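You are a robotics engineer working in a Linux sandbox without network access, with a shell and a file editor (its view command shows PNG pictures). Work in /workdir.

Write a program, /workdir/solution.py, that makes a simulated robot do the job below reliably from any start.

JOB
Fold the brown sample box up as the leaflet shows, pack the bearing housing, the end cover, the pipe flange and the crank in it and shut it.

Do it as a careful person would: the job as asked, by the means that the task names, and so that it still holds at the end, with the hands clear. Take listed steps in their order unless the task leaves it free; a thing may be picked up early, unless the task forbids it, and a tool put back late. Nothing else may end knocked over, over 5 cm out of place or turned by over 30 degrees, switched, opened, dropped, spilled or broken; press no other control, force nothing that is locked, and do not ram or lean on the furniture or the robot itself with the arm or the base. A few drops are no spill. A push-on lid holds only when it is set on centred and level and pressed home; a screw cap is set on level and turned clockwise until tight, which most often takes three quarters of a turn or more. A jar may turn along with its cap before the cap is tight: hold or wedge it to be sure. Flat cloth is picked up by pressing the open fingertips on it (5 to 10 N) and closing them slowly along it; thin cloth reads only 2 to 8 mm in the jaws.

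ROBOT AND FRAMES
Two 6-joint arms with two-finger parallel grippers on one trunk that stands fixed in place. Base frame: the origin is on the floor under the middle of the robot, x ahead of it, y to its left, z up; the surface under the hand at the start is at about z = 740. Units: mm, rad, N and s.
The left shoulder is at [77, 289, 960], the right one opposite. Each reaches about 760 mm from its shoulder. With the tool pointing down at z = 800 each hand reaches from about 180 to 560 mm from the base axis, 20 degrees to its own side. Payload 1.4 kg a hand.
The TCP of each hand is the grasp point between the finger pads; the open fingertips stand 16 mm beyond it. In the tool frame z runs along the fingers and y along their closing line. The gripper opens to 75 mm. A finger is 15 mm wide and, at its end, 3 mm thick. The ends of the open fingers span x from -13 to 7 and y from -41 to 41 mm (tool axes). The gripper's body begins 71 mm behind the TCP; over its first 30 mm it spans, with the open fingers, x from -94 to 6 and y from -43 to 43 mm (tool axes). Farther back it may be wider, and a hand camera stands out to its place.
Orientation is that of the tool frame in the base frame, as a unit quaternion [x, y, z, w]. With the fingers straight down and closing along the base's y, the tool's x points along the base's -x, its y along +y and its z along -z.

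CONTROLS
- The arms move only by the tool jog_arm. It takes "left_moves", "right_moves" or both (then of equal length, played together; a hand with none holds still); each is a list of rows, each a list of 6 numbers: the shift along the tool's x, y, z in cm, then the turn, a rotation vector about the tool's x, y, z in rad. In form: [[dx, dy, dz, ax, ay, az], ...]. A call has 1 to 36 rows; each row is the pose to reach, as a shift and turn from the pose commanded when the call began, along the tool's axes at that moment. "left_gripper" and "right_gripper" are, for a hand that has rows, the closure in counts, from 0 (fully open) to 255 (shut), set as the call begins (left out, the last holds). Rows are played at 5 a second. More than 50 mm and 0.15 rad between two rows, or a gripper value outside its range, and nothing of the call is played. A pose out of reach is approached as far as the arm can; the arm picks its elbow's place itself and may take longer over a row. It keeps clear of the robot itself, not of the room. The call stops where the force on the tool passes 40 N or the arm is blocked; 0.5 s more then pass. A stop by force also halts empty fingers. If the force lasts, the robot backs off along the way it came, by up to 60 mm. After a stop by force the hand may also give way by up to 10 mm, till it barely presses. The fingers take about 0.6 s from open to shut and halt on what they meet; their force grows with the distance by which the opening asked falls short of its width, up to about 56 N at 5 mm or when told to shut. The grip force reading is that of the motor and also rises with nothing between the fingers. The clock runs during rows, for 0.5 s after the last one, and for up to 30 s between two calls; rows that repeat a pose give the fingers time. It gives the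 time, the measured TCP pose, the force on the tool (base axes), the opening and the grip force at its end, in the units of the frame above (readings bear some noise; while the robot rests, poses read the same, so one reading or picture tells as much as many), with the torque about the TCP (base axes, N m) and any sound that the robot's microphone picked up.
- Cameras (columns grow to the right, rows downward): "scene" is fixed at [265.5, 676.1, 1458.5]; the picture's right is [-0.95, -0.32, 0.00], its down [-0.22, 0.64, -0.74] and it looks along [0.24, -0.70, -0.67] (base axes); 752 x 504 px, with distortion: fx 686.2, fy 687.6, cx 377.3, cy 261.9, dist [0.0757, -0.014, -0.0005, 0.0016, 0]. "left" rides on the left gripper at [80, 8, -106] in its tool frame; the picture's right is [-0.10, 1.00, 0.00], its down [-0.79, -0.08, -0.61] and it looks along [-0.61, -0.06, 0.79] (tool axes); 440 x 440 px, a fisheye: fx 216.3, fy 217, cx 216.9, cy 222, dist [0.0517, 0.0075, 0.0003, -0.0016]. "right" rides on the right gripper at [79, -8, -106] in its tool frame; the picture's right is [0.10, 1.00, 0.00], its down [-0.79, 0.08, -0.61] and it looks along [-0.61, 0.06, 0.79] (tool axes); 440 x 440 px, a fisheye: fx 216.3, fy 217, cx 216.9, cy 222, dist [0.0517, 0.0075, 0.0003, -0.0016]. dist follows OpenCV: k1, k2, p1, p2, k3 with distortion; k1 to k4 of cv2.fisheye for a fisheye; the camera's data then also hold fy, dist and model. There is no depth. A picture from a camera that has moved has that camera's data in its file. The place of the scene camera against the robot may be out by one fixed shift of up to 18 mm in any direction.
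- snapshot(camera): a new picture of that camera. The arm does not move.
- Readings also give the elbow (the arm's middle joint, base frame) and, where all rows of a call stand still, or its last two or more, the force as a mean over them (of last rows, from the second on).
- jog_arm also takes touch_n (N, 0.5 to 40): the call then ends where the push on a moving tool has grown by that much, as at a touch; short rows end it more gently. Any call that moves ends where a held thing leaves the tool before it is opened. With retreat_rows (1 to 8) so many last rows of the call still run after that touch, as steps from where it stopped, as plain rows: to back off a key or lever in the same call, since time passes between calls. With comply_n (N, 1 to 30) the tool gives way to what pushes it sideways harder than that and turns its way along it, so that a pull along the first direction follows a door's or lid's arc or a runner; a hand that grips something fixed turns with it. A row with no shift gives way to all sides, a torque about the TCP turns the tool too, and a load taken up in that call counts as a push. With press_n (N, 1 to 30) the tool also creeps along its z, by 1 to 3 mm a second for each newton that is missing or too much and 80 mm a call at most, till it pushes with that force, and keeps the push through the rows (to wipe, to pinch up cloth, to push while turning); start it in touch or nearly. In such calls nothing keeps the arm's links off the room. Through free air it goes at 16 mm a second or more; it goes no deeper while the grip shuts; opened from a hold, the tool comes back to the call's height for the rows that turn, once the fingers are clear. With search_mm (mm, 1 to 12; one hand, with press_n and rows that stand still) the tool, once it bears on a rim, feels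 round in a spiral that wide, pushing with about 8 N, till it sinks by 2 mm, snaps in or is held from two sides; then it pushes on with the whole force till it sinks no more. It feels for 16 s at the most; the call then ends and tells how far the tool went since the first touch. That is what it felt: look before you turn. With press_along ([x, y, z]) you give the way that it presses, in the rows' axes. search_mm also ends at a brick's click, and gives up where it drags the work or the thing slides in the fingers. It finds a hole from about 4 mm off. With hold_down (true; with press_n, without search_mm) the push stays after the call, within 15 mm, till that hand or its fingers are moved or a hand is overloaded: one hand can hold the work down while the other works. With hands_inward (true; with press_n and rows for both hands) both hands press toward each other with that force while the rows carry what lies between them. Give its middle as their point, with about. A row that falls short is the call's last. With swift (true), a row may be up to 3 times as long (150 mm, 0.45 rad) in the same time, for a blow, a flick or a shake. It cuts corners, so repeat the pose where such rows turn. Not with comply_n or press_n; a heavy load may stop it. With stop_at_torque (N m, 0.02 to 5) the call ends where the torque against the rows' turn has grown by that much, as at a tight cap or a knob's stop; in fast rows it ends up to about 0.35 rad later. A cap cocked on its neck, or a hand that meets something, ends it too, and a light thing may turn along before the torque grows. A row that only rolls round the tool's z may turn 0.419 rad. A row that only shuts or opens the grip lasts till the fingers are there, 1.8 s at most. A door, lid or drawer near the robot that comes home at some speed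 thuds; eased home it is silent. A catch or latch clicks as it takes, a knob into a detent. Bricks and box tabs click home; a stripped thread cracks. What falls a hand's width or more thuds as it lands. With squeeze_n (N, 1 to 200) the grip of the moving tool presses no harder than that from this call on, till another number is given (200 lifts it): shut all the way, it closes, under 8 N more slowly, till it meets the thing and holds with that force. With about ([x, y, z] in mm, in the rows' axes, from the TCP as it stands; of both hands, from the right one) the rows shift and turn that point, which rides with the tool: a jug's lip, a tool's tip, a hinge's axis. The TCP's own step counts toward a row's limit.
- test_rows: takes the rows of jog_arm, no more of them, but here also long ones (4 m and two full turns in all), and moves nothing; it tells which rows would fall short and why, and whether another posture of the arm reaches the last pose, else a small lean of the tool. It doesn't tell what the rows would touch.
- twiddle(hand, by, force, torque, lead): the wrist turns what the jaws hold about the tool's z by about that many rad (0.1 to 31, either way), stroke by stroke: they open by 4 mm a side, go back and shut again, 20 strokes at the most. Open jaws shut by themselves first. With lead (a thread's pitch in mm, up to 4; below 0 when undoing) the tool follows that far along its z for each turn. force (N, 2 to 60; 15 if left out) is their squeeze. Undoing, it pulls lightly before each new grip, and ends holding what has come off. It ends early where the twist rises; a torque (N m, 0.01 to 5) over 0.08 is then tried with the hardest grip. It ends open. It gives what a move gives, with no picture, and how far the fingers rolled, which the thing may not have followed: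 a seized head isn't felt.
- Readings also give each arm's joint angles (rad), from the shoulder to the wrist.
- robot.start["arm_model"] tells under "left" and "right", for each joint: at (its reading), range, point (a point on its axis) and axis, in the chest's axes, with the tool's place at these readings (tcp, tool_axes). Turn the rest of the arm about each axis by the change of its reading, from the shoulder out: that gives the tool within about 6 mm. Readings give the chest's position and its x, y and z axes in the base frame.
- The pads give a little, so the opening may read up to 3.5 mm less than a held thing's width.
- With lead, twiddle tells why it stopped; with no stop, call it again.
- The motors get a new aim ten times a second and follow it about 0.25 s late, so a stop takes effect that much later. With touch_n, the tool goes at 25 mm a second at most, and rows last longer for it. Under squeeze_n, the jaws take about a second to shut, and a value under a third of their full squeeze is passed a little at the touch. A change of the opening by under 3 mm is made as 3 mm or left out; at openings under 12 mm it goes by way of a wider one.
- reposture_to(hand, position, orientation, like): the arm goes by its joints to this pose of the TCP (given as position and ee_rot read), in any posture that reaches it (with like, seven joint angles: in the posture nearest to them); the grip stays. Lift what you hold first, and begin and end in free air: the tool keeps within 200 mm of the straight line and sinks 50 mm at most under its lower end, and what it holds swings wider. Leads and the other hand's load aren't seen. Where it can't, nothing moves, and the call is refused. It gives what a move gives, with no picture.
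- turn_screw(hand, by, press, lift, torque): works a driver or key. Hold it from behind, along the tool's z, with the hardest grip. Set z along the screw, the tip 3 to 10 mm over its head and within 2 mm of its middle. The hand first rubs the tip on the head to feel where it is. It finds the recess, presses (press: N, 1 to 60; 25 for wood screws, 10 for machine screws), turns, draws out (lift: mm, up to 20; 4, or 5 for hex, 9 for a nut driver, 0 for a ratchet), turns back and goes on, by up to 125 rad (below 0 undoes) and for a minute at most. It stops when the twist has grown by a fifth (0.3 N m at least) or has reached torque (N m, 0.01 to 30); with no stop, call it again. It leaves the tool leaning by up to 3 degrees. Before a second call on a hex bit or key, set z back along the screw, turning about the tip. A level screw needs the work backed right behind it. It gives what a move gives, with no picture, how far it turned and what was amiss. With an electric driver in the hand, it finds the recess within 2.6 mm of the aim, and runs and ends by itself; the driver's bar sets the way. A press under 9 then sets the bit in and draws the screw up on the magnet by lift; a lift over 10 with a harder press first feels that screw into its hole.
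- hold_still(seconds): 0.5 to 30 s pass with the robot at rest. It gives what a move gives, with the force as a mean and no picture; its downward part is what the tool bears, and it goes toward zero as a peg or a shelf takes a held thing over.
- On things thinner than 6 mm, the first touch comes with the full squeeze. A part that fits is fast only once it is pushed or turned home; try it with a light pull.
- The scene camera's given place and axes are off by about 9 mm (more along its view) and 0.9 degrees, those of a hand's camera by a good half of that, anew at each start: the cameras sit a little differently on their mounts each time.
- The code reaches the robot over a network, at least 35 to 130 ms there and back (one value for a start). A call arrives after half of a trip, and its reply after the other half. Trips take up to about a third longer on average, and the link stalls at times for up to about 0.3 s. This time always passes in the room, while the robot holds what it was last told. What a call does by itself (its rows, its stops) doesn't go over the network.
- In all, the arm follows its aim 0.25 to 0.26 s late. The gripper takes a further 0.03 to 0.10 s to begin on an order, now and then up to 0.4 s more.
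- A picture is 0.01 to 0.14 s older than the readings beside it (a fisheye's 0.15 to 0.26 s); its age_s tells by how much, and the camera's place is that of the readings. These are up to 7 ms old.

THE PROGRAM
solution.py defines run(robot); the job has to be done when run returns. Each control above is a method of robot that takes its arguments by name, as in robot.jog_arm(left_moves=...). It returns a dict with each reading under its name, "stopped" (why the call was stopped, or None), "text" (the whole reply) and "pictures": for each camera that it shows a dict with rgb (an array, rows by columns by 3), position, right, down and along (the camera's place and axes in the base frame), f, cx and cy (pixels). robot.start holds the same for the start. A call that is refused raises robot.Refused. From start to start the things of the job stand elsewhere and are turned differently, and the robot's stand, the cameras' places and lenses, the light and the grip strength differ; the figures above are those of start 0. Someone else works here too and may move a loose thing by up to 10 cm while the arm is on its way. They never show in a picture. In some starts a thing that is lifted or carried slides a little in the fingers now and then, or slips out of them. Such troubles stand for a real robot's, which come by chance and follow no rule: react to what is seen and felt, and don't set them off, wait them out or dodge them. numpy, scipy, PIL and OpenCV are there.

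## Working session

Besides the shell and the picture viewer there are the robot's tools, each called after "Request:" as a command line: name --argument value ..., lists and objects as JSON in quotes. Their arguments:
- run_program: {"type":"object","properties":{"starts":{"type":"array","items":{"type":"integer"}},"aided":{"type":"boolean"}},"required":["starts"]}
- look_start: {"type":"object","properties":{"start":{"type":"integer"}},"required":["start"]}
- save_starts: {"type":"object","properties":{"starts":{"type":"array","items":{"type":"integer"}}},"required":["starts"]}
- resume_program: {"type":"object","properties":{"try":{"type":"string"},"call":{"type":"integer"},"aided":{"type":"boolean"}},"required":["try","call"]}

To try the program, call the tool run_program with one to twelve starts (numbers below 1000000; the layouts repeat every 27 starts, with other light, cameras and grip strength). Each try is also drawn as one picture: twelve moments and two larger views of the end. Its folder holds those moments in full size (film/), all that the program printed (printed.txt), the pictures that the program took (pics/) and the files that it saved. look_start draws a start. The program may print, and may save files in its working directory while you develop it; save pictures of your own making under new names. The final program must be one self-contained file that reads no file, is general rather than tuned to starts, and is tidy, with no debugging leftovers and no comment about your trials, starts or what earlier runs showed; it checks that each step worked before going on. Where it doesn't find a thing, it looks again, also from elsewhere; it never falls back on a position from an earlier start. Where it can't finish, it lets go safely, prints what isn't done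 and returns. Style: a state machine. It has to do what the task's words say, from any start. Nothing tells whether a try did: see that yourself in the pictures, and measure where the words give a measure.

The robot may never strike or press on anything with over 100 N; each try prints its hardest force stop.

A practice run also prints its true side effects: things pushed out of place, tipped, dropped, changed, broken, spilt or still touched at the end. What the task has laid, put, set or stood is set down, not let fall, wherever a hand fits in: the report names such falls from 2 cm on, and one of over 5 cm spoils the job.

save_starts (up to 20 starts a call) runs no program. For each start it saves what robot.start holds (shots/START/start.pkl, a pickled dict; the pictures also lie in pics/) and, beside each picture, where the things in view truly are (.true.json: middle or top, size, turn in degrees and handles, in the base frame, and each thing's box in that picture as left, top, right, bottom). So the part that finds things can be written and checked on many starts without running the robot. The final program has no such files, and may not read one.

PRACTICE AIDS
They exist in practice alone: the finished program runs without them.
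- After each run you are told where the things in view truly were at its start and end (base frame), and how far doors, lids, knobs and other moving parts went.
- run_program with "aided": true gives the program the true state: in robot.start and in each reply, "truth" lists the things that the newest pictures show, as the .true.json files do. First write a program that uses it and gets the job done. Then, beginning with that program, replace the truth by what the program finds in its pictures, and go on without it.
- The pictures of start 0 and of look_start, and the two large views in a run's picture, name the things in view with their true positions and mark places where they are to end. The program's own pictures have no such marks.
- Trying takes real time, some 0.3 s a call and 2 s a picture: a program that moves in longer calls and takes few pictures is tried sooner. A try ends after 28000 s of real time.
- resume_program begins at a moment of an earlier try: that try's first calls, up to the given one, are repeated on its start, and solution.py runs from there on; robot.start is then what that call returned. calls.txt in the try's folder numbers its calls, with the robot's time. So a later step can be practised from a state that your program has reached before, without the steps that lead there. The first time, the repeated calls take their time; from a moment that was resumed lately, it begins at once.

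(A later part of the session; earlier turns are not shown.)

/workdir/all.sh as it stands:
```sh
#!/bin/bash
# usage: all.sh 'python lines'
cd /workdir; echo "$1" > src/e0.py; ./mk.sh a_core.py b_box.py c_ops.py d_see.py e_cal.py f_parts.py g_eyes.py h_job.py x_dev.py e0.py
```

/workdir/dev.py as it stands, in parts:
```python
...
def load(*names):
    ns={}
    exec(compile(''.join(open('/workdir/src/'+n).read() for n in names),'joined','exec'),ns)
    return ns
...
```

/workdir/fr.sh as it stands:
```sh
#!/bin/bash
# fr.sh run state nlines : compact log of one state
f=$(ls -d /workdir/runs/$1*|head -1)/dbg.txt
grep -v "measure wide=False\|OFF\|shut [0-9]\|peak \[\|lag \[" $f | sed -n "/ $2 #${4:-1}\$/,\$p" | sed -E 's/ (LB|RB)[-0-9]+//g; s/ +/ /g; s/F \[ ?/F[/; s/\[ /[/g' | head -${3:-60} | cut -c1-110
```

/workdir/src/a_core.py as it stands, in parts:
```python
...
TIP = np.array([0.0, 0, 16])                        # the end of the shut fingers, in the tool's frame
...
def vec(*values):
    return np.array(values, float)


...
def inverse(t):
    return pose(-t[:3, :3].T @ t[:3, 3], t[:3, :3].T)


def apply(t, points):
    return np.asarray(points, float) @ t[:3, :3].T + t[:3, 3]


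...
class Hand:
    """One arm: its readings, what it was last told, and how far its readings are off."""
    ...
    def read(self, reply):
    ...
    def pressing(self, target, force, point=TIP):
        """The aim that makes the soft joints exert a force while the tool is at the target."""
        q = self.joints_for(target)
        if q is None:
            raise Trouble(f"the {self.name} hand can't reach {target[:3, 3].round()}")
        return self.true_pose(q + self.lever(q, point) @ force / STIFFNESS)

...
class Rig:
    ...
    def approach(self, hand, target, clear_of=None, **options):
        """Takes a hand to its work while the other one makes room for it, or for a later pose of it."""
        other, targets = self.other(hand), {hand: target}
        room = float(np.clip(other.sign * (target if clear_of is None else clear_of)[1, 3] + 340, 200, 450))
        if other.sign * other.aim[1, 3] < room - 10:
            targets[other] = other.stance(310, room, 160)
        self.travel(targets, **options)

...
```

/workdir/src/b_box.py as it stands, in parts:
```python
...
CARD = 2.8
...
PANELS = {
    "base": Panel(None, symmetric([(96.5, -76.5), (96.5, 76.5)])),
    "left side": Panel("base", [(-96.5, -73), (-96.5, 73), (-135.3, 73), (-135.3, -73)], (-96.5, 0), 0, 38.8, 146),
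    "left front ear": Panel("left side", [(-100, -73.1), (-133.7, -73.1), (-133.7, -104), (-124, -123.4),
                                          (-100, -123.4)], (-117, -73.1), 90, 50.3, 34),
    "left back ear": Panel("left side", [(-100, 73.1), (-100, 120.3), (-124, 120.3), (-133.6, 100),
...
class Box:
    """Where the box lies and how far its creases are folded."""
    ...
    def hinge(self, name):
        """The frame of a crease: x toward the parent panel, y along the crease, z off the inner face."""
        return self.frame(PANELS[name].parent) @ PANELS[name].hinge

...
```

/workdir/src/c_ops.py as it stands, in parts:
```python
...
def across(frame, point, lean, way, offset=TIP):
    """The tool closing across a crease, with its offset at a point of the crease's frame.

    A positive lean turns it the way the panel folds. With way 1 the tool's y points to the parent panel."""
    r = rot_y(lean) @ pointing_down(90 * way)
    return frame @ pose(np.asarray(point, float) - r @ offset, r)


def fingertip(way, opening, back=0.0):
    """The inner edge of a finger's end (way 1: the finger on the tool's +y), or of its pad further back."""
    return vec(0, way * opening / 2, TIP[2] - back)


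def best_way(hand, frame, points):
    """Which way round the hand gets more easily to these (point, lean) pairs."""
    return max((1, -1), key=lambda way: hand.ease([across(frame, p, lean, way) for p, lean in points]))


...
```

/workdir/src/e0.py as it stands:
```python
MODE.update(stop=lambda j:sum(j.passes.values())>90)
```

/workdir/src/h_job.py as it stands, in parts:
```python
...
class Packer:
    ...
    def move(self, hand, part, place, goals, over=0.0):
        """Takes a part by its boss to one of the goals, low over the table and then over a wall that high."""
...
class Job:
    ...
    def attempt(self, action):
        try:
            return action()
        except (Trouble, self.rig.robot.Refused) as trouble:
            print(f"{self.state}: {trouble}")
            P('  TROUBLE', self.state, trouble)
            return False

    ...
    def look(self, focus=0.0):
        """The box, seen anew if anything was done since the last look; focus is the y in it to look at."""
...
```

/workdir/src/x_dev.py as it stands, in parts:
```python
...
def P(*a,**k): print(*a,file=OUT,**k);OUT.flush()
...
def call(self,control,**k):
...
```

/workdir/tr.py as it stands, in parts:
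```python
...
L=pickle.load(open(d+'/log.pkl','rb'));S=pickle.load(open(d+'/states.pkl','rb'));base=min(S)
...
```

```bash
cd /workdir; ls runs | tail -12; ./fr.sh 065_start37 flap 50
```

```text
061_start3
062_start3
063_start0
064_start3
065_start27
065_start28
065_start33
065_start37
065_start38
065_start40
065_start43
065_start51
418 t=773 flap #1
 > lift left flap
 423 l pinched [0.1 278.3 -2.9] F[-0. 2. -20.] w 45.3
 425 l rolled [2.7 259.8 3.1] F[0.4 2.1 -15.1] w 9.9
427 t=793 flap #2
 seen (378,-93,-1.3) LS90 RS89 LF90 RF90 F89 T80 I99
 true (381,-94,-0.9) LS90 RS90 LF90 RF90 F89 T81 I98
 > lift left flap
 435 l pinched [1. 277.4 -2.9] F[-0.3 1.6 -19.9] w 38.9
 437 l rolled [2.7 259.2 3. ] F[0.3 1.7 -15.5] w 9.7
439 t=813 flap #3
 seen (379,-89,-1.2) LS90 RS90 LF90 RF90 F89 T80 I99
 true (381,-90,-0.9) LS90 RS90 LF90 RF90 F89 T81 I98
 > lift left flap
 447 l pinched [1.4 276.1 -2.3] F[-0.1 1.7 -20.2] w 41.1
 449 l rolled [3.2 257.4 3.2] F[0.3 2.2 -15.6] w 8.8
451 t=832 flap #4
 seen (379,-87,-1.1) LS90 RS91 LF90 RF90 F89 T80 I99
 true (381,-88,-0.9) LS90 RS90 LF90 RF90 F89 T81 I98
 carry left 13
460 t=851 flap #5
 seen (378,-105,-1.1) LS91 RS90 LF90 RF90 F89 T80 I99
 true (383,-105,-0.7) LS90 RS90 LF90 RF90 F89 T81 I98
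 > lift left flap
 468 l pinched [0.3 276.2 -2.5] F[-0. 1.7 -20.1] w 41.8
 470 l rolled [3. 258.4 3.1] F[0.4 2.1 -15.2] w 9.2
472 t=872 flap #6
 seen (381,-99,-1.3) LS91 RS91 LF90 RF90 F89 T80 I99
 true (383,-101,-1.1) LS90 RS90 LF90 RF90 F89 T81 I98
 > lift left flap
 480 l pinched [0.6 276.1 -2.6] F[-0.2 1.6 -20. ] w 39.6
 482 l rolled [2.5 258.9 2.9] F[0.3 1.8 -15.4] w 9.7
484 t=891 flap #7
 seen (383,-96,-1.0) LS91 RS91 LF90 RF90 F89 T80 I99
 true (384,-97,-0.9) LS90 RS90 LF90 RF90 F89 T81 I98
 > lift left flap
 492 l pinched [1. 276.6 -2.5] F[-0.1 1.7 -20.2] w 38.5
 494 l rolled [3.1 259.6 3.3] F[0.3 1.6 -15.6] w 9.9
496 t=911 flap #8
 seen (383,-92,-1.2) LS91 RS91 LF90 RF90 F89 T80 I99
 true (384,-94,-0.7) LS90 RS90 LF90 RF90 F89 T81 I98
 > lift left flap
 504 l pinched [0.4 276.3 -2.7] F[-0.2 1.8 -19.9] w 40.7
 506 l rolled [2.8 259.2 3.1] F[0.4 1.8 -15.6] w 9.7
508 t=930 flap #9
 seen (383,-87,-1.1) LS91 RS91 LF90 RF90 F89 T80 I99
 true (385,-89,-0.9) LS90 RS90 LF90 RF90 F89 T81 I98
 carry left 13
517 t=948 flap #10
 seen (379,-105,-1.1) LS92 RS91 LF90 RF90 F89 T80 I99
```

```bash
cd /workdir; cat > t_lift.py <<'E'
import re,glob,sys
for d in sorted(glob.glob('runs/0[56]*')):
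    if d[5:8]<sys.argv[1]: continue
    try: L=open(d+'/dbg.txt').read().split('\n')
    except: continue
    for i,l in enumerate(L):
        m=re.match(r'\s+> lift (\w+) (.*)',l)
        if not m: continue
        name=m[2]; key={'left side':'LS','right side':'RS','inner wall':'I','flap':'FL','left wing':'LW','right wing':'RW'}[name]
        if len(sys.argv)>2 and key not in sys.argv[2].split(','): continue
        s='';res='?'
        for k in L[i+1:i+14]:
            if '> ' in k: break
            mm=re.search(r'(narrowed|pinched|rolled) \[(.*?)\].* w ([\d.]+)',k)
            if mm:
                p=[float(v) for v in mm[2].split()]
                s+=f' {mm[1][0]}({p[0] if key[0] in "LR" else p[1]:.0f},z{p[2]:.1f},w{float(mm[3]):.0f})'
            if k.strip().startswith('true'):
                r=re.search(r' '+key+r'(-?\d+)',k);res=r[1] if r else '0';break
        print(d[5:8],d[14:],m[1][0],key,s,'->',res)
E
python3 t_lift.py 065 LS,RS,FL,LW,RW | awk '{k=$1$2$4; c[k]++; if(c[k]<=3) print}'
```

```text
065 27 l LS  p(-117,z-0.4,w47) r(-101,z4.4,w9) -> 15
065 27 r RS  p(116,z-1.0,w48) r(98,z4.4,w9) -> 5
065 27 r RS  p(115,z-1.3,w48) r(100,z4.4,w10) -> 16
065 27 l FL  p(275,z-1.4,w43) r(256,z3.4,w9) -> 7
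065 27 l FL  p(276,z-1.1,w39) r(268,z8.6,w27) -> 19
065 27 l RW  p(108,z-0.5,w39) r(90,z4.7,w10) -> 10
065 27 l RW  p(108,z-1.0,w36) r(100,z9.1,w27) -> 21
065 27 l RW  p(106,z-0.9,w39) r(99,z9.1,w25) -> 31
065 27 r LW  p(-107,z-1.4,w40) r(-92,z4.3,w10) -> 0
065 27 r LW  p(-108,z-0.6,w40) r(-93,z4.0,w9) -> 0
065 27 r LW  p(-107,z-1.0,w39) r(-91,z4.2,w9) -> 3
065 28 r LS  p(-116,z-1.6,w47) r(-100,z4.5,w10) -> 15
065 28 l RS  p(118,z-2.5,w49) r(101,z3.6,w10) -> 16
065 33 r LS  p(-117,z-2.7,w44) r(-101,z2.9,w9) -> 11
065 33 r LS  p(-116,z-2.2,w46) r(-110,z10.0,w35) -> 22
065 33 l RS  p(117,z-1.0,w51) r(101,z4.2,w10) -> 17
065 37 l LS  p(-118,z-1.7,w43) r(-102,z4.4,w9) -> 13
065 37 r RS  p(116,z-0.5,w48) r(98,z4.4,w10) -> 13
065 37 r RS  p(116,z-0.6,w46) r(109,z11.3,w35) -> 23
065 37 l FL  p(278,z-2.9,w45) r(260,z3.1,w10) -> 0
065 37 l FL  p(277,z-2.9,w39) r(259,z3.0,w10) -> 0
065 37 l FL  p(276,z-2.3,w41) r(257,z3.2,w9) -> 0
065 38 r LS  p(-115,z-2.2,w46) r(-96,z4.3,w10) -> 0
065 38 r LS  p(-115,z-1.9,w45) r(-100,z4.2,w9) -> 15
065 38 l RS  p(117,z-2.5,w47) r(101,z3.7,w9) -> 15
065 40 r LS  p(-117,z-0.6,w46) r(-98,z4.9,w10) -> 12
065 40 r LS  p(-116,z-0.4,w44) r(-108,z12.0,w35) -> 21
065 40 l RS  p(118,z-2.3,w47) r(102,z3.1,w9) -> 16
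065 51 l LS  p(-116,z-0.4,w44) r(-99,z5.4,w10) -> 2
065 51 l LS  p(-116,z-0.4,w44) r(-104,z6.1,w10) -> 12
065 51 l LS  p(-116,z-0.1,w42) r(-110,z12.7,w35) -> 24
065 51 r RS  p(116,z-1.8,w49) r(97,z3.6,w10) -> 0
065 51 r RS  p(116,z-2.2,w49) r(98,z3.5,w10) -> 0
065 51 r RS  p(117,z-2.4,w47) r(101,z3.6,w9) -> 15
```

```bash
cd /workdir; python3 t_lift.py 050 I | awk '{k=$1$2$4; c[k]++; if(c[k]<=6) print}'
```

```text
060 3 r I  p(-141,z-1.0,w45) r(-133,z12.2,w39) -> 0
060 3 r I  p(-142,z-1.4,w46) r(-134,z12.2,w40) -> 0
060 3 r I  p(-141,z-0.9,w44) r(-133,z11.8,w39) -> 0
060 3 r I  p(-141,z-1.1,w44) r(-134,z12.3,w39) -> 0
060 3 r I  p(-136,z2.5,w50) r(-118,z5.4,w10) -> 0
060 3 r I  p(-135,z2.6,w51) r(-128,z14.5,w39) -> 0
061 0 r I  n(-143,z0.5,w33) p(-143,z-1.0,w33) r(-137,z10.0,w32) -> 11
061 0 r I  p(-143,z-1.5,w37) r(-135,z10.1,w34) -> 18
061 3 r I  p(-142,z-1.5,w40) r(-134,z11.1,w39) -> 9
061 3 r I  p(-141,z-1.7,w38) r(-134,z11.0,w36) -> 16
065 27 r I  n(-142,z-0.2,w38) p(-143,z-1.1,w38) r(-135,z10.6,w36) -> 10
065 27 r I  n(-143,z0.7,w32) p(-144,z-0.6,w31) r(-136,z11.3,w31) -> 19
065 28 r I  n(-143,z0.1,w33) p(-144,z-1.9,w32) r(-136,z10.3,w32) -> 12
065 33 r I  n(-144,z0.9,w29) p(-144,z-1.1,w29) r(-131,z3.4,w9) -> 0
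065 33 r I  n(-143,z0.3,w30) p(-144,z-0.9,w29) r(-130,z3.2,w9) -> 0
065 33 r I  n(-144,z0.7,w27) p(-144,z-0.8,w27) r(-131,z3.0,w8) -> 0
065 33 r I  n(-142,z0.3,w29) p(-142,z-1.2,w29) r(-129,z3.0,w9) -> 0
065 33 r I  n(-143,z0.7,w29) p(-143,z-1.4,w29) r(-130,z3.3,w9) -> 0
065 33 r I  n(-143,z1.0,w27) p(-143,z-1.3,w27) r(-130,z3.3,w9) -> 0
065 37 r I  n(-142,z0.4,w29) p(-142,z-1.7,w29) r(-130,z2.0,w8) -> 0
065 37 r I  n(-142,z-0.2,w27) p(-142,z-2.3,w26) r(-130,z2.5,w8) -> 0
065 37 r I  n(-142,z0.8,w12) p(-141,z-1.7,w12) r(-136,z2.3,w9) -> 0
065 37 r I  n(-143,z0.5,w30) p(-143,z-2.2,w30) r(-131,z3.1,w10) -> 0
065 37 r I  n(-142,z-0.2,w36) p(-142,z-2.5,w35) r(-136,z8.9,w34) -> 11
065 37 r I  n(-142,z-0.1,w34) p(-142,z-2.1,w34) r(-135,z9.0,w33) -> 18
065 38 r I  n(-142,z0.3,w10) p(-140,z-1.1,w10) r(-136,z3.2,w9) -> 0
065 38 r I  n(-142,z-0.4,w32) p(-141,z-2.4,w32) r(-128,z3.5,w10) -> 0
065 38 r I  p(-142,z-2.1,w39) r(-133,z10.4,w38) -> 9
065 38 r I  n(-142,z0.4,w32) p(-142,z-1.5,w32) r(-135,z10.3,w32) -> 19
065 40 r I  n(-142,z0.1,w29) p(-142,z-0.3,w29) r(-131,z4.1,w9) -> 0
065 40 r I  p(-143,z-0.1,w39) r(-134,z12.2,w38) -> 10
065 40 r I  n(-141,z-0.2,w35) p(-141,z-0.6,w35) r(-135,z10.9,w34) -> 18
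065 51 r I  n(-145,z-0.1,w27) p(-145,z-1.4,w26) r(-133,z2.9,w9) -> 0
065 51 r I  n(-144,z-0.2,w29) p(-144,z-1.9,w29) r(-131,z3.4,w10) -> 0
065 51 r I  n(-143,z0.3,w30) p(-144,z-1.5,w29) r(-131,z3.3,w9) -> 0
065 51 r I  n(-142,z-0.1,w34) p(-142,z-1.8,w34) r(-130,z3.2,w10) -> 0
065 51 r I  n(-142,z-0.3,w39) p(-144,z-2.3,w38) r(-136,z10.1,w37) -> 10
065 51 r I  n(-144,z-0.1,w34) p(-143,z-1.3,w34) r(-137,z9.9,w34) -> 17
```

```bash
cd /workdir; cat tr.py; cat dev.py | head -40; cat mk.sh; cat ed.py
```

```text
from dev import *
ns=load('a_core.py','b_box.py');globals().update({k:v for k,v in ns.items() if not k.startswith('__')})
np.set_printoptions(precision=1)
SHORT={'left side':'LS','right side':'RS','left front ear':'LF','right front ear':'RF','left back ear':'LB','right back ear':'RB','front wall':'F','wall top':'T','inner wall':'I','back wall':'B','lid':'L','left wing':'LW','right wing':'RW','flap':'FL'}
def tname(n): return n.replace('brown sample box','').replace('lid wing','wing').replace('lid flap','flap').strip() or 'box'
d=glob.glob(f'runs/{sys.argv[1]}*')[0];a,b=int(sys.argv[2]),int(sys.argv[3]);hs=sys.argv[4:]
L=pickle.load(open(d+'/log.pkl','rb'));S=pickle.load(open(d+'/states.pkl','rb'));base=min(S)
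ks=[k for k in S if k>=b and S[k]['box']] or [max(S)]
prev={}
for n in range(a,b+1):
    l=L[n-base-1];k=min([k for k in S if k>n+2] or [max(S)]);s=S[k];place=s['box'][0];out=f"{n} {l['name'][:4]} "
    for hn in hs:
        h=Hand(hn,s['start']);h.__dict__.update(s['hands'][hn]);h.q=l['q'][hn];h.sent_q=l['sent'][hn]
        t=inverse(place)@h.pose
        out+=f"{hn[0]} {apply(t,TIP)} aim {apply(inverse(place)@h.aim,TIP)} z{(100*t[:2,2]).round()} F{place[:3,:3].T@h.push()} w{l['r'].get(hn+'_gripper_width',0):.0f} "
    T={SHORT[tname(t['name'])]:t['now'] for t in l['r'].get('truth',[]) if tname(t['name']) in SHORT}
    out+=' '.join(f'{k}{v:.0f}' for k,v in T.items() if abs(v-prev.get(k,0))>0.9);prev.update(T);print(out,l['r'].get('heard',''))
import sys,glob,pickle,json,os
sys.path.insert(0,'/workdir')
import numpy as np,cv2
np.set_printoptions(precision=2,suppress=True,linewidth=220)
def load(*names):
    ns={}
    exec(compile(''.join(open('/workdir/src/'+n).read() for n in names),'joined','exec'),ns)
    return ns
def loadpic(f):
    p=json.load(open(f.replace('.png','.json')));p['rgb']=cv2.imread(f)[...,::-1].copy();return p
def start(i): return pickle.load(open(f'/workdir/shots/{i}/start.pkl','rb'))
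def rundir(n): return glob.glob(f'/workdir/runs/{n:03d}_*')[0]
def views_of(ns,d):
    """list of (View, record) from a run dir"""
    import copy
    st=start(0);out=[]
    for r in pickle.load(open(d+'/views.pkl','rb')):
        h=ns['Hand'](r['hand'],st);h.__dict__.update(r['state']);p=dict(r['pic']);p['rgb']=cv2.imdecode(p['rgb'],1)
        v=ns['View'](p,h);v.rgb=p['rgb'];out.append((v,r))
    return out
#!/bin/bash
cd /workdir/src; cat "$@" > ../solution.py; python3 -m py_compile ../solution.py
def sub(f,a,b,n=1):
    s=open('/workdir/src/'+f).read();assert s.count(a)>=1,(f,a);open('/workdir/src/'+f,'w').write(s.replace(a,b,n))
def between(f,a,b,new):
    s=open('/workdir/src/'+f).read();i=s.index(a);j=s.index(b,i) if b else len(s);open('/workdir/src/'+f,'w').write(s[:i]+new+s[j:])
```

```bash
cd /workdir; cat > t_tilt.py <<'E'
from dev import *
import re
ns=load('a_core.py','b_box.py');globals().update({k:v for k,v in ns.items() if not k.startswith('__')})
for d in sorted(glob.glob(f'runs/{sys.argv[1]}*')):
    T=open(d+'/dbg.txt').read().split('\n');L=pickle.load(open(d+'/log.pkl','rb'));S=pickle.load(open(d+'/states.pkl','rb'));base=min(S);cnt={}
    for i,l in enumerate(T):
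        m=re.match(r'\s+> lift (\w+) (.*)',l)
        if not m: continue
        hn,name=m[1],m[2];key={'left side':'LS','right side':'RS','inner wall':'I','flap':'FL','left wing':'LW','right wing':'RW'}[name]
        cnt[key]=cnt.get(key,0)+1
        if cnt[key]>2 or key=='I': continue
        n=None;res='?'
        for k in T[i+1:i+12]:
            mm=re.match(r'\s+(\d+) . pinched',k)
            if mm and n is None: n=int(mm[1])
            if k.strip().startswith('true'):
                r=re.search(r' '+key+r'(-?\d+)',k);res=r[1] if r else '0';break
        if n is None: continue
        s=S[min([k for k in S if k>n] or [max(S)])];b=Box(*s['box']);fr=b.hinge(name);h=Hand(hn,s['start']);h.__dict__.update(s['hands'][hn]);out=''
        for c in (n-3,n-2,n-1,n,n+1):
            l=L[c-base-1];h.q=l['q'][hn];t=inverse(fr)@h.pose;w=l['r'][hn+'_gripper_width']
            y=t[:3,1]*np.sign(t[0,1]);heel=apply(t,TIP)+y*w/2
            out+=f' | {-np.degrees(np.arcsin(y[2])):.1f} a{heel[0]:.0f} z{heel[2]+1.4:.1f} w{w:.0f}'
        print(d[14:],hn[0],key,out,'->',res)
E
python3 t_tilt.py 065
```

```text
27 l LS  | -2.6 a8 z1.4 w58 | -2.5 a5 z1.0 w47 | -2.6 a3 z0.3 w47 | -2.8 a3 z0.7 w47 | 30.3 a2 z2.4 w25 -> 15
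27 r RS  | -2.6 a8 z0.6 w58 | -2.9 a7 z1.0 w48 | -2.9 a5 z0.3 w48 | -2.9 a5 z0.3 w48 | 29.6 a4 z1.8 w21 -> 5
27 r RS  | -2.5 a9 z0.4 w57 | -3.1 a7 z1.1 w48 | -2.9 a5 z-0.1 w48 | -2.9 a5 z-0.1 w48 | 30.0 a6 z2.0 w28 -> 16
27 l FL  | -2.7 a9 z0.4 w52 | -3.0 a8 z0.6 w44 | -2.8 a5 z-0.4 w44 | -2.8 a5 z-0.4 w43 | 29.1 a8 z1.3 w22 -> 7
27 l FL  | -2.6 a7 z0.5 w52 | -3.0 a5 z0.3 w39 | -2.9 a3 z-0.2 w39 | -2.9 a3 z-0.1 w39 | 31.1 a3 z1.1 w29 -> 19
27 l RW  | -2.7 a7 z0.9 w51 | -3.0 a6 z0.7 w40 | -3.0 a4 z0.6 w40 | -3.1 a4 z0.5 w39 | 29.4 a7 z2.0 w17 -> 10
27 l RW  | -2.7 a8 z1.0 w50 | -3.3 a5 z1.2 w37 | -3.0 a3 z-0.0 w36 | -3.0 a3 z-0.0 w36 | 31.0 a4 z2.1 w27 -> 21
27 r LW  | -2.9 a9 z0.8 w50 | -3.1 a7 z1.1 w40 | -3.1 a6 z0.1 w40 | -3.1 a5 z-0.3 w40 | 29.4 a5 z1.8 w16 -> 0
27 r LW  | -3.0 a8 z0.9 w51 | -3.2 a6 z1.0 w40 | -3.2 a5 z0.5 w40 | -3.2 a4 z0.5 w40 | 29.5 a6 z1.8 w19 -> 0
28 r LS  | -2.7 a8 z1.0 w58 | -3.1 a5 z0.4 w47 | -3.0 a4 z-0.8 w47 | -3.0 a4 z-0.4 w47 | 31.0 a6 z1.5 w39 -> 15
28 l RS  | -2.0 a8 z-0.4 w58 | -2.3 a6 z0.1 w49 | -2.0 a3 z-1.6 w49 | -2.0 a3 z-1.6 w49 | 30.2 a6 z1.0 w37 -> 16
33 r LS  | -2.5 a8 z-0.1 w58 | -3.0 a6 z0.1 w47 | -2.9 a4 z-0.9 w46 | -2.8 a2 z-1.6 w44 | 30.3 a2 z0.9 w20 -> 11
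33 r LS  | -2.6 a9 z0.3 w57 | -2.6 a7 z0.7 w47 | -2.6 a4 z-1.2 w47 | -2.7 a4 z-1.1 w46 | 31.8 a1 z1.3 w35 -> 22
33 l RS  | -2.5 a8 z1.4 w57 | -2.5 a7 z0.9 w51 | -2.5 a5 z0.1 w51 | -2.5 a5 z0.1 w51 | 30.6 a4 z1.8 w37 -> 17
37 l LS  | -2.6 a8 z1.5 w58 | -2.1 a4 z0.9 w45 | -2.2 a0 z-0.9 w43 | -2.2 a0 z-0.9 w43 | 31.4 a0 z1.7 w28 -> 13
37 r RS  | -3.1 a9 z2.2 w57 | -3.2 a7 z1.9 w48 | -2.9 a5 z0.5 w48 | -3.0 a5 z0.7 w48 | 30.4 a7 z1.9 w38 -> 13
37 r RS  | -2.9 a10 z2.2 w56 | -2.8 a6 z1.4 w47 | -2.8 a4 z0.8 w47 | -2.8 a4 z0.5 w46 | 31.3 a2 z2.2 w35 -> 23
37 l FL  | -2.3 a9 z-0.2 w52 | -2.1 a7 z-0.3 w47 | -2.0 a4 z-2.2 w47 | -2.1 a3 z-2.1 w45 | 28.8 a4 z1.2 w12 -> 0
37 l FL  | -2.5 a8 z0.1 w52 | -2.2 a5 z0.0 w40 | -2.3 a2 z-1.7 w40 | -2.5 a1 z-2.1 w39 | 29.8 a5 z0.4 w21 -> 0
38 r LS  | -2.6 a9 z0.6 w58 | -3.1 a6 z0.3 w46 | -2.9 a5 z-1.0 w46 | -2.9 a4 z-1.0 w46 | 29.2 a6 z1.9 w17 -> 0
38 r LS  | -2.5 a7 z0.4 w58 | -3.1 a6 z0.6 w46 | -2.9 a4 z-1.1 w46 | -2.9 a4 z-0.8 w45 | 30.4 a4 z2.0 w29 -> 15
38 l RS  | -2.1 a8 z-1.1 w58 | -2.5 a5 z-0.8 w48 | -2.3 a3 z-1.9 w47 | -2.4 a3 z-1.5 w47 | 30.8 a3 z0.9 w31 -> 15
40 r LS  | -2.0 a7 z0.7 w58 | -2.6 a4 z0.9 w46 | -2.4 a3 z0.3 w46 | -2.4 a2 z0.3 w46 | 30.3 a7 z3.2 w32 -> 12
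40 r LS  | -2.2 a7 z0.6 w56 | -2.6 a4 z1.1 w44 | -2.5 a4 z1.0 w44 | -2.5 a2 z0.6 w44 | 31.2 a5 z2.7 w36 -> 21
40 l RS  | -2.5 a7 z0.8 w57 | -2.8 a6 z0.0 w48 | -2.6 a3 z-1.2 w48 | -2.6 a2 z-1.2 w47 | 30.3 a2 z0.9 w26 -> 16
51 l LS  | -2.6 a7 z1.2 w58 | -3.1 a6 z1.2 w45 | -3.0 a3 z0.7 w44 | -3.1 a2 z0.8 w44 | 30.5 a6 z3.1 w28 -> 2
51 l LS  | -2.5 a6 z0.8 w57 | -2.9 a4 z1.7 w45 | -2.5 a1 z-0.3 w45 | -2.9 a3 z0.8 w44 | 31.2 a-2 z3.5 w25 -> 12
51 r RS  | -2.5 a8 z0.1 w58 | -2.8 a7 z0.2 w49 | -2.8 a5 z-0.7 w49 | -2.9 a5 z-0.6 w49 | 29.8 a8 z0.9 w34 -> 0
51 r RS  | -2.5 a9 z0.0 w58 | -2.8 a9 z0.1 w51 | -2.7 a6 z-1.2 w51 | -2.7 a5 z-1.1 w49 | 28.9 a4 z1.4 w12 -> 0
```

```bash
cd /workdir; for s in 27 28 33 37 38 40 43 51; do echo "$s: $(grep -E '^[0-9]+ t=' runs/065_start$s/dbg.txt | awk '{if($3!=p){printf "%s:%s ",$3,$1};p=$3}')"; done; grep -E '^[0-9]+ t=.*sides|> lift' runs/065_start51/dbg.txt | head -16 | tr '\n' ';'; python3 - <<'E'
import pickle
L=pickle.load(open('/workdir/runs/065_start37/log.pkl','rb'))
for n in range(421,427):
    l=L[n-1];r=l['r'];print(n,l['name'],{k:v for k,v in l['args'].items() if 'moves' not in k},len(l['args'].get('left_moves',[])),r['clock'],r['left_gripper_width'],r['left_finger_force'],r['left_contact_force'],[(t['now']) for t in r.get('truth',[]) if 'flap' in t['name']])
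E
```

```text
27: survey:0 clear:47 lay_out:90 sides:139 ears:218 front:293 flap:412 wings:462 back:603 pack:618 shut:679 
28: survey:0 clear:47 lay_out:73 sides:138 ears:216 front:282 
33: survey:0 clear:47 lay_out:80 sides:105 ears:188 front:261 
37: survey:0 clear:47 lay_out:90 sides:107 ears:189 front:262 flap:418 
38: survey:0 clear:47 lay_out:96 sides:121 ears:200 front:273 
40: survey:0 clear:47 lay_out:96 sides:113 ears:193 front:282 
43: survey:0 clear:47 
51: survey:0 clear:47 lay_out:99 sides:116 ears:232 front:307 
116 t=220 sides #1;   > lift left left side;128 t=239 sides #2;   > lift left left side;140 t=257 sides #3;   > lift left left side;152 t=276 sides #4;173 t=312 sides #5;   > lift right right side;185 t=332 sides #6;   > lift right right side;197 t=352 sides #7;   > lift right right side;209 t=370 sides #8;229 t=405 sides #9;   > lift right inner wall;421 jog_arm {'squeeze_n': 8, 'left_gripper': 221} 3 782.9 46.9 5.3 [-3.3, 2.0, 12.6] [0.2]
422 jog_arm {'left_gripper': 221} 2 783.9 46.9 5.7 [3.0, -4.5, 19.2] [0.1]
423 jog_arm {'squeeze_n': 13, 'left_gripper': 221} 3 785.1 45.3 9.2 [-1.6, -1.7, 19.4] [0.2]
424 jog_arm {'left_gripper': 221} 5 787.7 12.3 0.1 [4.4, -4.9, 14.6] [0.2]
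425 hold_still {'seconds': 2} 0 790.3 9.9 0.1 [1.4, -1.9, 15.7] [0.2]
426 jog_arm {'squeeze_n': 200, 'left_gripper': 87} 3 791.5 48.6 0.2 [4.7, -2.4, 4.4] [0.2]
```

```bash
cd /workdir; cat > src/e1.py <<'E'

def ang(j,name): return j.rig.fresh[name]['now'] if name in j.rig.fresh else np.nan
def probe(j,hand,name,along,a0,squeeze,press,steps,holds):
    rig,f=j.rig,j.folder;j.seen=False;box=j.look(200 if name=='flap' else 0)
    frame=box.hinge(name);width=PANELS[name].width;heel=vec(a0,along,CARD/2)
    way=best_way(hand,frame,[(heel,0),(heel,32)]);level,wide=-4.0,width+a0+7
    def at(lean,opening,force,rise=0.0):
        finger=fingertip(way,opening)
        return hand.pressing(across(frame,heel+(0,0,rise),lean,way,finger),vec(0,0,-force),finger)
    out=[]
    def rec(tag):
        t=inverse(frame)@hand.pose;y=t[:3,1]*np.sign(t[0,1]);h=apply(t,TIP)+y*hand.width/2
        out.append(f"{tag}:r{-np.degrees(np.arcsin(y[2])):.0f} th{ang(j,name):.1f} w{hand.width:.1f} f{rig.last[hand.name+'_finger_force']:.0f} a{h[0]:.0f}")
    rig.approach(hand,at(level,wide,0,25),grip={hand:wide},squeeze_n=200)
    rig.move({hand:[at(level,wide,0,4),at(level,wide,2),at(level,wide,14)]},step=10)
    rig.move({hand:at(level,wide-8,14)},grip={hand:10},rest=2,squeeze_n=8);rec('t')
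    heel[0]=hand.width-width-3
    rig.move({hand:at(level,hand.width,press)},step=12)
    if squeeze>0: rig.move({hand:hand.aim},squeeze_n=squeeze,rest=2)
    else: rig.move({hand:hand.aim},grip={hand:hand.width+squeeze},squeeze_n=200,rest=1)
    pinched=hand.width;rec('p')
    for lean in steps:
        rig.move({hand:at(lean,pinched,press-1)},step=45,turn_step=8.3);rec('')
    for k in range(holds):
        rig.call('hold_still',seconds=1);rec('h')
    P('  ',name,a0,squeeze,press,' | '.join(out))
    rig.move({hand:at(steps[-1]-4,pinched,5)},step=20,grip={hand:pinched+4},squeeze_n=200)
    rig.move({hand:[at(steps[-1]/2,wide,0,8),at(0,wide,0,40)]},grip={hand:wide})
    f.hoped={name:0}
def main(j):
    name='flap' if j.state=='flap' else 'right side'
    hand=j.rig.left if name=='flap' else j.rig.right
    along=0 if name=='flap' else -30*np.sign(j.folder.box.hinge(name)[0,1])
    for v in ((12,13,22,(0,4,8,12),2),(12,13,22,(12,),3),(12,8,22,(12,),3),(12,17,26,(12,),3),(12,-3,22,(12,),3),(18,13,22,(12,),3)):
        try: probe(j,hand,name,along,*v)
        except Trouble as e: P('T',e);j.attempt(j.recover)
E
./all.sh "$(cat src/e1.py)
MODE.update(main=main,resume=[('065_start37',418),('065_start51',173)])"
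```

```text
(no output)
```

Request:
resume_program --try "065_start37" --call 418 --aided true

```text
start 37: the program ran to its end; ended at 893 s after 86 calls; force stops 0; side effects: none; picture: runs/066_start37/film.png
truly, at the start (base frame, mm): brown sample box middle [296.0, 13.0, 741.0], turned -103.0 degrees; bearing housing middle [321.0, 202.0, 751.0], turned 97.0 degrees; brown sample box inside top [297.0, 12.0, 743.0], turned -103.0 degrees; end cover middle [512.0, 142.0, 751.0], turned -148.0 degrees; pipe flange middle [265.0, -215.0, 752.0], turned 106.0 degrees; crank middle [358.0, -235.0, 751.0], turned -43.0 degrees; brown sample box left side middle [321.0, 126.0, 741.0], turned to 0.0 degrees (shut 90.0, open 0.0); brown sample box right back ear middle [363.0, -121.0, 741.0], turned to 0.0 degrees (shut 90.0, open 0.0); brown sample box right side middle [270.0, -101.0, 741.0], turned to 0.0 degrees (shut 90.0, open 0.0); brown sample box left front ear middle [226.0, 147.0, 741.0], turned to 0.0 degrees (shut 90.0, open 0.0); brown sample box left back ear middle [414.0, 105.0, 741.0], turned to 0.0 degrees (shut 90.0, open 0.0); brown sample box right lid wing middle [457.0, -133.0, 741.0], turned to 0.0 degrees (shut 90.0, open 0.0); brown sample box back wall middle [389.0, -8.0, 741.0], turned to -0.0 degrees (shut 90.0, open 0.0); brown sample box right front ear middle [175.0, -79.0, 741.0], turned to 0.0 degrees (shut 90.0, open 0.0); brown sample box front wall middle [202.0, 34.0, 741.0], turned to -0.0 degrees (shut 90.0, open 0.0); brown sample box wall top middle [179.0, 39.0, 741.0], turned to -0.0 degrees (shut 90.0, open 0.0)
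truly, at the end (base frame, mm): brown sample box middle [394.0, -94.0, 742.0], turned 0.0 degrees; bearing housing middle [408.0, 379.0, 751.0], turned -173.0 degrees; brown sample box inside top [394.0, -93.0, 743.0], turned 0.0 degrees; end cover middle [504.0, 379.0, 751.0], turned -87.0 degrees; pipe flange middle [402.0, -387.0, 752.0], turned 91.0 degrees; crank middle [502.0, -387.0, 751.0], turned 46.0 degrees; brown sample box lid flap middle [393.0, 179.0, 743.0], turned to 7.4 degrees (shut 90.0, open 0.0); brown sample box lid middle [393.0, 93.0, 741.0], turned to 0.0 degrees (shut 90.0, open 0.0); brown sample box right lid wing middle [500.0, 96.0, 742.0], turned to 0.3 degrees (shut 90.0, open 0.0); brown sample box left lid wing middle [287.0, 95.0, 742.0], turned to 0.3 degrees (shut 90.0, open 0.0); brown sample box wall top middle [395.0, -168.0, 781.0], turned to 80.6 degrees (shut 90.0, open 0.0); brown sample box left front ear middle [322.0, -168.0, 761.0], turned to 89.5 degrees (shut 90.0, open 0.0); brown sample box front wall middle [395.0, -171.0, 761.0], turned to 89.3 degrees (shut 90.0, open 0.0); brown sample box inner wall middle [395.0, -164.0, 763.0], turned to 98.2 degrees (shut 90.0, open 0.0); brown sample box back wall middle [394.0, 2.0, 742.0], turned to -0.0 degrees (shut 90.0, open 0.0); brown sample box left side middle [298.0, -95.0, 761.0], turned to 89.9 degrees (shut 90.0, open 0.0)
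truly, parts that move: brown sample box left side turns from 90 (shut) to 0 (open) degrees: 0 at the start, 0 to 159.9 on the way, 89.9 at the end; brown sample box right back ear turns from 90 (shut) to 0 (open) degrees: 0 at the start, -77 to 150.6 on the way, 86.3 at the end; brown sample box right side turns from 90 (shut) to 0 (open) degrees: 0 at the start, 0 to 160.1 on the way, 89.9 at the end; brown sample box left front ear turns from 90 (shut) to 0 (open) degrees: 0 at the start, -76.3 to 140.5 on the way, 89.5 at the end; brown sample box left back ear turns from 90 (shut) to 0 (open) degrees: 0 at the start, -76.2 to 138.3 on the way, 79 at the end; brown sample box right lid wing turns from 90 (shut) to 0 (open) degrees: 0 at the start, 0 to 0.3 on the way, 0.3 at the end; brown sample box back wall turns from 90 (shut) to 0 (open) degrees: -0 at the start, -0.1 to 6.2 on the way, -0 at the end; brown sample box right front ear turns from 90 (shut) to 0 (open) degrees: 0 at the start, -77 to 143.8 on the way, 89.5 at the end
```

Request:
resume_program --try "065_start51" --call 173 --aided true

```text
start 51: the program ran to its end; ended at 426 s after 86 calls; force stops 0; side effects: none; picture: runs/067_start51/film.png
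truly, at the start (base frame, mm): brown sample box middle [413.0, 43.0, 741.0], turned -75.0 degrees; bearing housing middle [394.0, 227.0, 751.0], turned 140.0 degrees; brown sample box inside top [414.0, 43.0, 743.0], turned -75.0 degrees; end cover middle [267.0, 293.0, 751.0], turned -158.0 degrees; pipe flange middle [278.0, -162.0, 752.0], turned -170.0 degrees; crank middle [594.0, -78.0, 751.0], turned 15.0 degrees; brown sample box right front ear middle [350.0, -95.0, 741.0], turned to 0.0 degrees (shut 90.0, open 0.0); brown sample box wall top middle [298.0, 11.0, 741.0], turned to 0.0 degrees (shut 90.0, open 0.0); brown sample box front wall middle [320.0, 17.0, 741.0], turned to -0.0 degrees (shut 90.0, open 0.0); brown sample box inner wall middle [276.0, 5.0, 741.0], turned to 0.0 degrees (shut 90.0, open 0.0); brown sample box left side middle [382.0, 155.0, 741.0], turned to 0.0 degrees (shut 90.0, open 0.0); brown sample box left front ear middle [288.0, 129.0, 741.0], turned to 0.0 degrees (shut 90.0, open 0.0); brown sample box right side middle [444.0, -69.0, 741.0], turned to 0.0 degrees (shut 90.0, open 0.0); brown sample box left back ear middle [474.0, 180.0, 741.0], turned to 0.0 degrees (shut 90.0, open 0.0); brown sample box right back ear middle [536.0, -43.0, 741.0], turned to 0.0 degrees (shut 90.0, open 0.0); brown sample box back wall middle [506.0, 68.0, 741.0], turned to -0.0 degrees (shut 90.0, open 0.0)
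truly, at the end (base frame, mm): brown sample box middle [379.0, 13.0, 741.0], turned -81.0 degrees; bearing housing middle [381.0, 393.0, 751.0], turned -131.0 degrees; brown sample box inside top [381.0, 13.0, 743.0], turned -81.0 degrees; end cover middle [483.0, 392.0, 751.0], turned -83.0 degrees; pipe flange middle [386.0, -380.0, 752.0], turned -93.0 degrees; crank middle [483.0, -381.0, 751.0], turned 1.0 degrees; brown sample box right side middle [397.0, -102.0, 746.0], turned to 13.9 degrees (shut 90.0, open 0.0); brown sample box right front ear middle [300.0, -116.0, 746.0], turned to 0.0 degrees (shut 90.0, open 0.0); brown sample box right back ear middle [491.0, -87.0, 746.0], turned to 0.2 degrees (shut 90.0, open 0.0); brown sample box front wall middle [284.0, -2.0, 742.0], turned to 0.0 degrees (shut 90.0, open 0.0); brown sample box wall top middle [261.0, -5.0, 742.0], turned to -0.0 degrees (shut 90.0, open 0.0); brown sample box inner wall middle [239.0, -9.0, 742.0], turned to -0.0 degrees (shut 90.0, open 0.0); brown sample box back wall middle [474.0, 27.0, 742.0], turned to 0.0 degrees (shut 90.0, open 0.0); brown sample box left front ear middle [272.0, 113.0, 758.0], turned to -42.6 degrees (shut 90.0, open 0.0); brown sample box left side middle [364.0, 111.0, 761.0], turned to 81.9 degrees (shut 90.0, open 0.0); brown sample box right lid wing middle [583.0, -64.0, 742.0], turned to 0.0 degrees (shut 90.0, open 0.0)
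truly, parts that move: brown sample box right front ear turns from 90 (shut) to 0 (open) degrees: 0 at the start, 0 to 0 on the way, 0 at the end; brown sample box wall top turns from 90 (shut) to 0 (open) degrees: 0 at the start, 0 to 0 on the way, -0 at the end; brown sample box front wall turns from 90 (shut) to 0 (open) degrees: -0 at the start, -0 to 0.2 on the way, 0 at the end; brown sample box inner wall turns from 90 (shut) to 0 (open) degrees: 0 at the start, 0 to 0 on the way, -0 at the end; brown sample box left side turns from 90 (shut) to 0 (open) degrees: 0 at the start, 0 to 160.5 on the way, 81.9 at the end; brown sample box left front ear turns from 90 (shut) to 0 (open) degrees: 0 at the start, -78.5 to 0 on the way, -42.6 at the end; brown sample box right side turns from 90 (shut) to 0 (open) degrees: 0 at the start, 0 to 32.1 on the way, 13.9 at the end; brown sample box left back ear turns from 90 (shut) to 0 (open) degrees: 0 at the start, -78.5 to 0.3 on the way, -43.3 at the end
```

```bash
cd /workdir; for d in $(ls -d runs/* | tail -2); do echo $d; grep -v "measure\|seen\|true\|OFF" $d/dbg.txt; done
```

```text
runs/066_start37
resume 065_start37 418 0.0
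   flap 12 13 22 t:r-2 th1.0 w40.3 f8 a4 | p:r-2 th0.3 w39.4 f11 a0 | :r-0 th3.0 w39.2 f11 a3 | :r4 th8.1 w38.9 f9 a3 | :r7 th12.9 w38.7 f9 a3 | :r11 th0.2 w23.8 f0 a1 | h:r10 th0.2 w10.8 f0 a-1 | h:r10 th0.2 w9.9 f0 a-2
   flap 12 13 22 t:r-2 th0.0 w41.8 f7 a6 | p:r-2 th0.1 w41.1 f12 a3 | :r10 th0.2 w13.0 f0 a2 | h:r10 th0.2 w9.9 f0 a1 | h:r10 th0.2 w9.9 f0 a1 | h:r10 th0.2 w9.9 f0 a1
   flap 12 8 22 t:r-2 th0.5 w39.6 f6 a4 | p:r-2 th0.2 w39.6 f7 a1 | :r10 th0.4 w8.1 f0 a-1 | h:r10 th0.4 w8.1 f0 a-1 | h:r10 th0.4 w8.1 f0 a-1 | h:r10 th0.4 w8.1 f0 a-1
   flap 12 17 26 t:r-2 th0.2 w41.8 f6 a5 | p:r-2 th0.3 w40.5 f15 a3 | :r11 th17.2 w39.6 f14 a6 | h:r11 th17.2 w39.6 f14 a6 | h:r11 th17.2 w39.6 f14 a6 | h:r11 th17.2 w39.4 f14 a6
T row 1 (row 1: the arm can't take that pose from this posture; short by 0.0 mm and 0.087 rad)
   flap 18 13 22 t:r-2 th5.9 w47.5 f5 a11 | p:r-2 th6.6 w44.0 f11 a6 | :r11 th22.2 w42.9 f14 a10 | h:r11 th22.2 w42.9 f14 a10 | h:r11 th22.2 w42.9 f14 a10 | h:r11 th22.2 w42.9 f13 a10
END flap [1, 5, 2, 6, 6, 11, 0, 0, 0, 0, 0] calls 86 clock 893.2 real 762
runs/067_start51
resume 065_start51 173 0.0
   right side 12 13 22 t:r-3 th1.5 w48.7 f7 a7 | p:r-3 th1.1 w48.5 f14 a5 | :r-1 th3.9 w48.4 f14 a7 | :r3 th8.5 w48.2 f12 a8 | :r7 th13.9 w47.9 f12 a6 | :r11 th18.8 w47.6 f10 a7 | h:r11 th18.8 w47.6 f9 a7 | h:r11 th18.8 w47.5 f10 a7
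   right side 12 13 22 t:r-3 th5.4 w48.5 f7 a6 | p:r-3 th7.3 w48.1 f13 a5 | :r11 th25.1 w47.0 f8 a7 | h:r11 th25.1 w47.0 f8 a7 | h:r11 th25.1 w47.0 f8 a7 | h:r11 th25.1 w47.0 f8 a7
   right side 12 8 22 t:r-3 th9.2 w49.3 f8 a8 | p:r-3 th9.0 w49.2 f8 a5 | :r11 th26.2 w47.0 f8 a7 | h:r11 th26.2 w47.0 f8 a7 | h:r11 th26.2 w47.0 f7 a7 | h:r11 th26.2 w47.0 f7 a7
   right side 12 17 26 t:r-3 th10.7 w46.3 f5 a5 | p:r-3 th10.5 w46.1 f13 a2 | :r11 th28.1 w44.9 f15 a5 | h:r11 th28.1 w44.8 f14 a5 | h:r11 th28.1 w44.8 f14 a5 | h:r11 th28.1 w44.8 f13 a5
   right side 12 -3 22 t:r-2 th12.1 w45.6 f5 a4 | p:r-3 th12.2 w43.3 f14 a-0 | :r11 th28.9 w42.4 f9 a3 | h:r11 th28.9 w42.2 f9 a3 | h:r11 th28.9 w42.2 f9 a3 | h:r11 th28.9 w42.2 f9 a3
   right side 18 13 22 t:r-3 th12.1 w54.1 f6 a12 | p:r-3 th12.1 w53.0 f10 a9 | :r11 th32.1 w51.2 f9 a12 | h:r11 th32.1 w51.2 f9 a12 | h:r11 th32.1 w51.1 f8 a12 | h:r11 th32.1 w51.1 f9 a12
END sides [1, 5, 2, 4, 0, 0, 0, 0, 0, 0, 0] calls 86 clock 425.8 real 446
```

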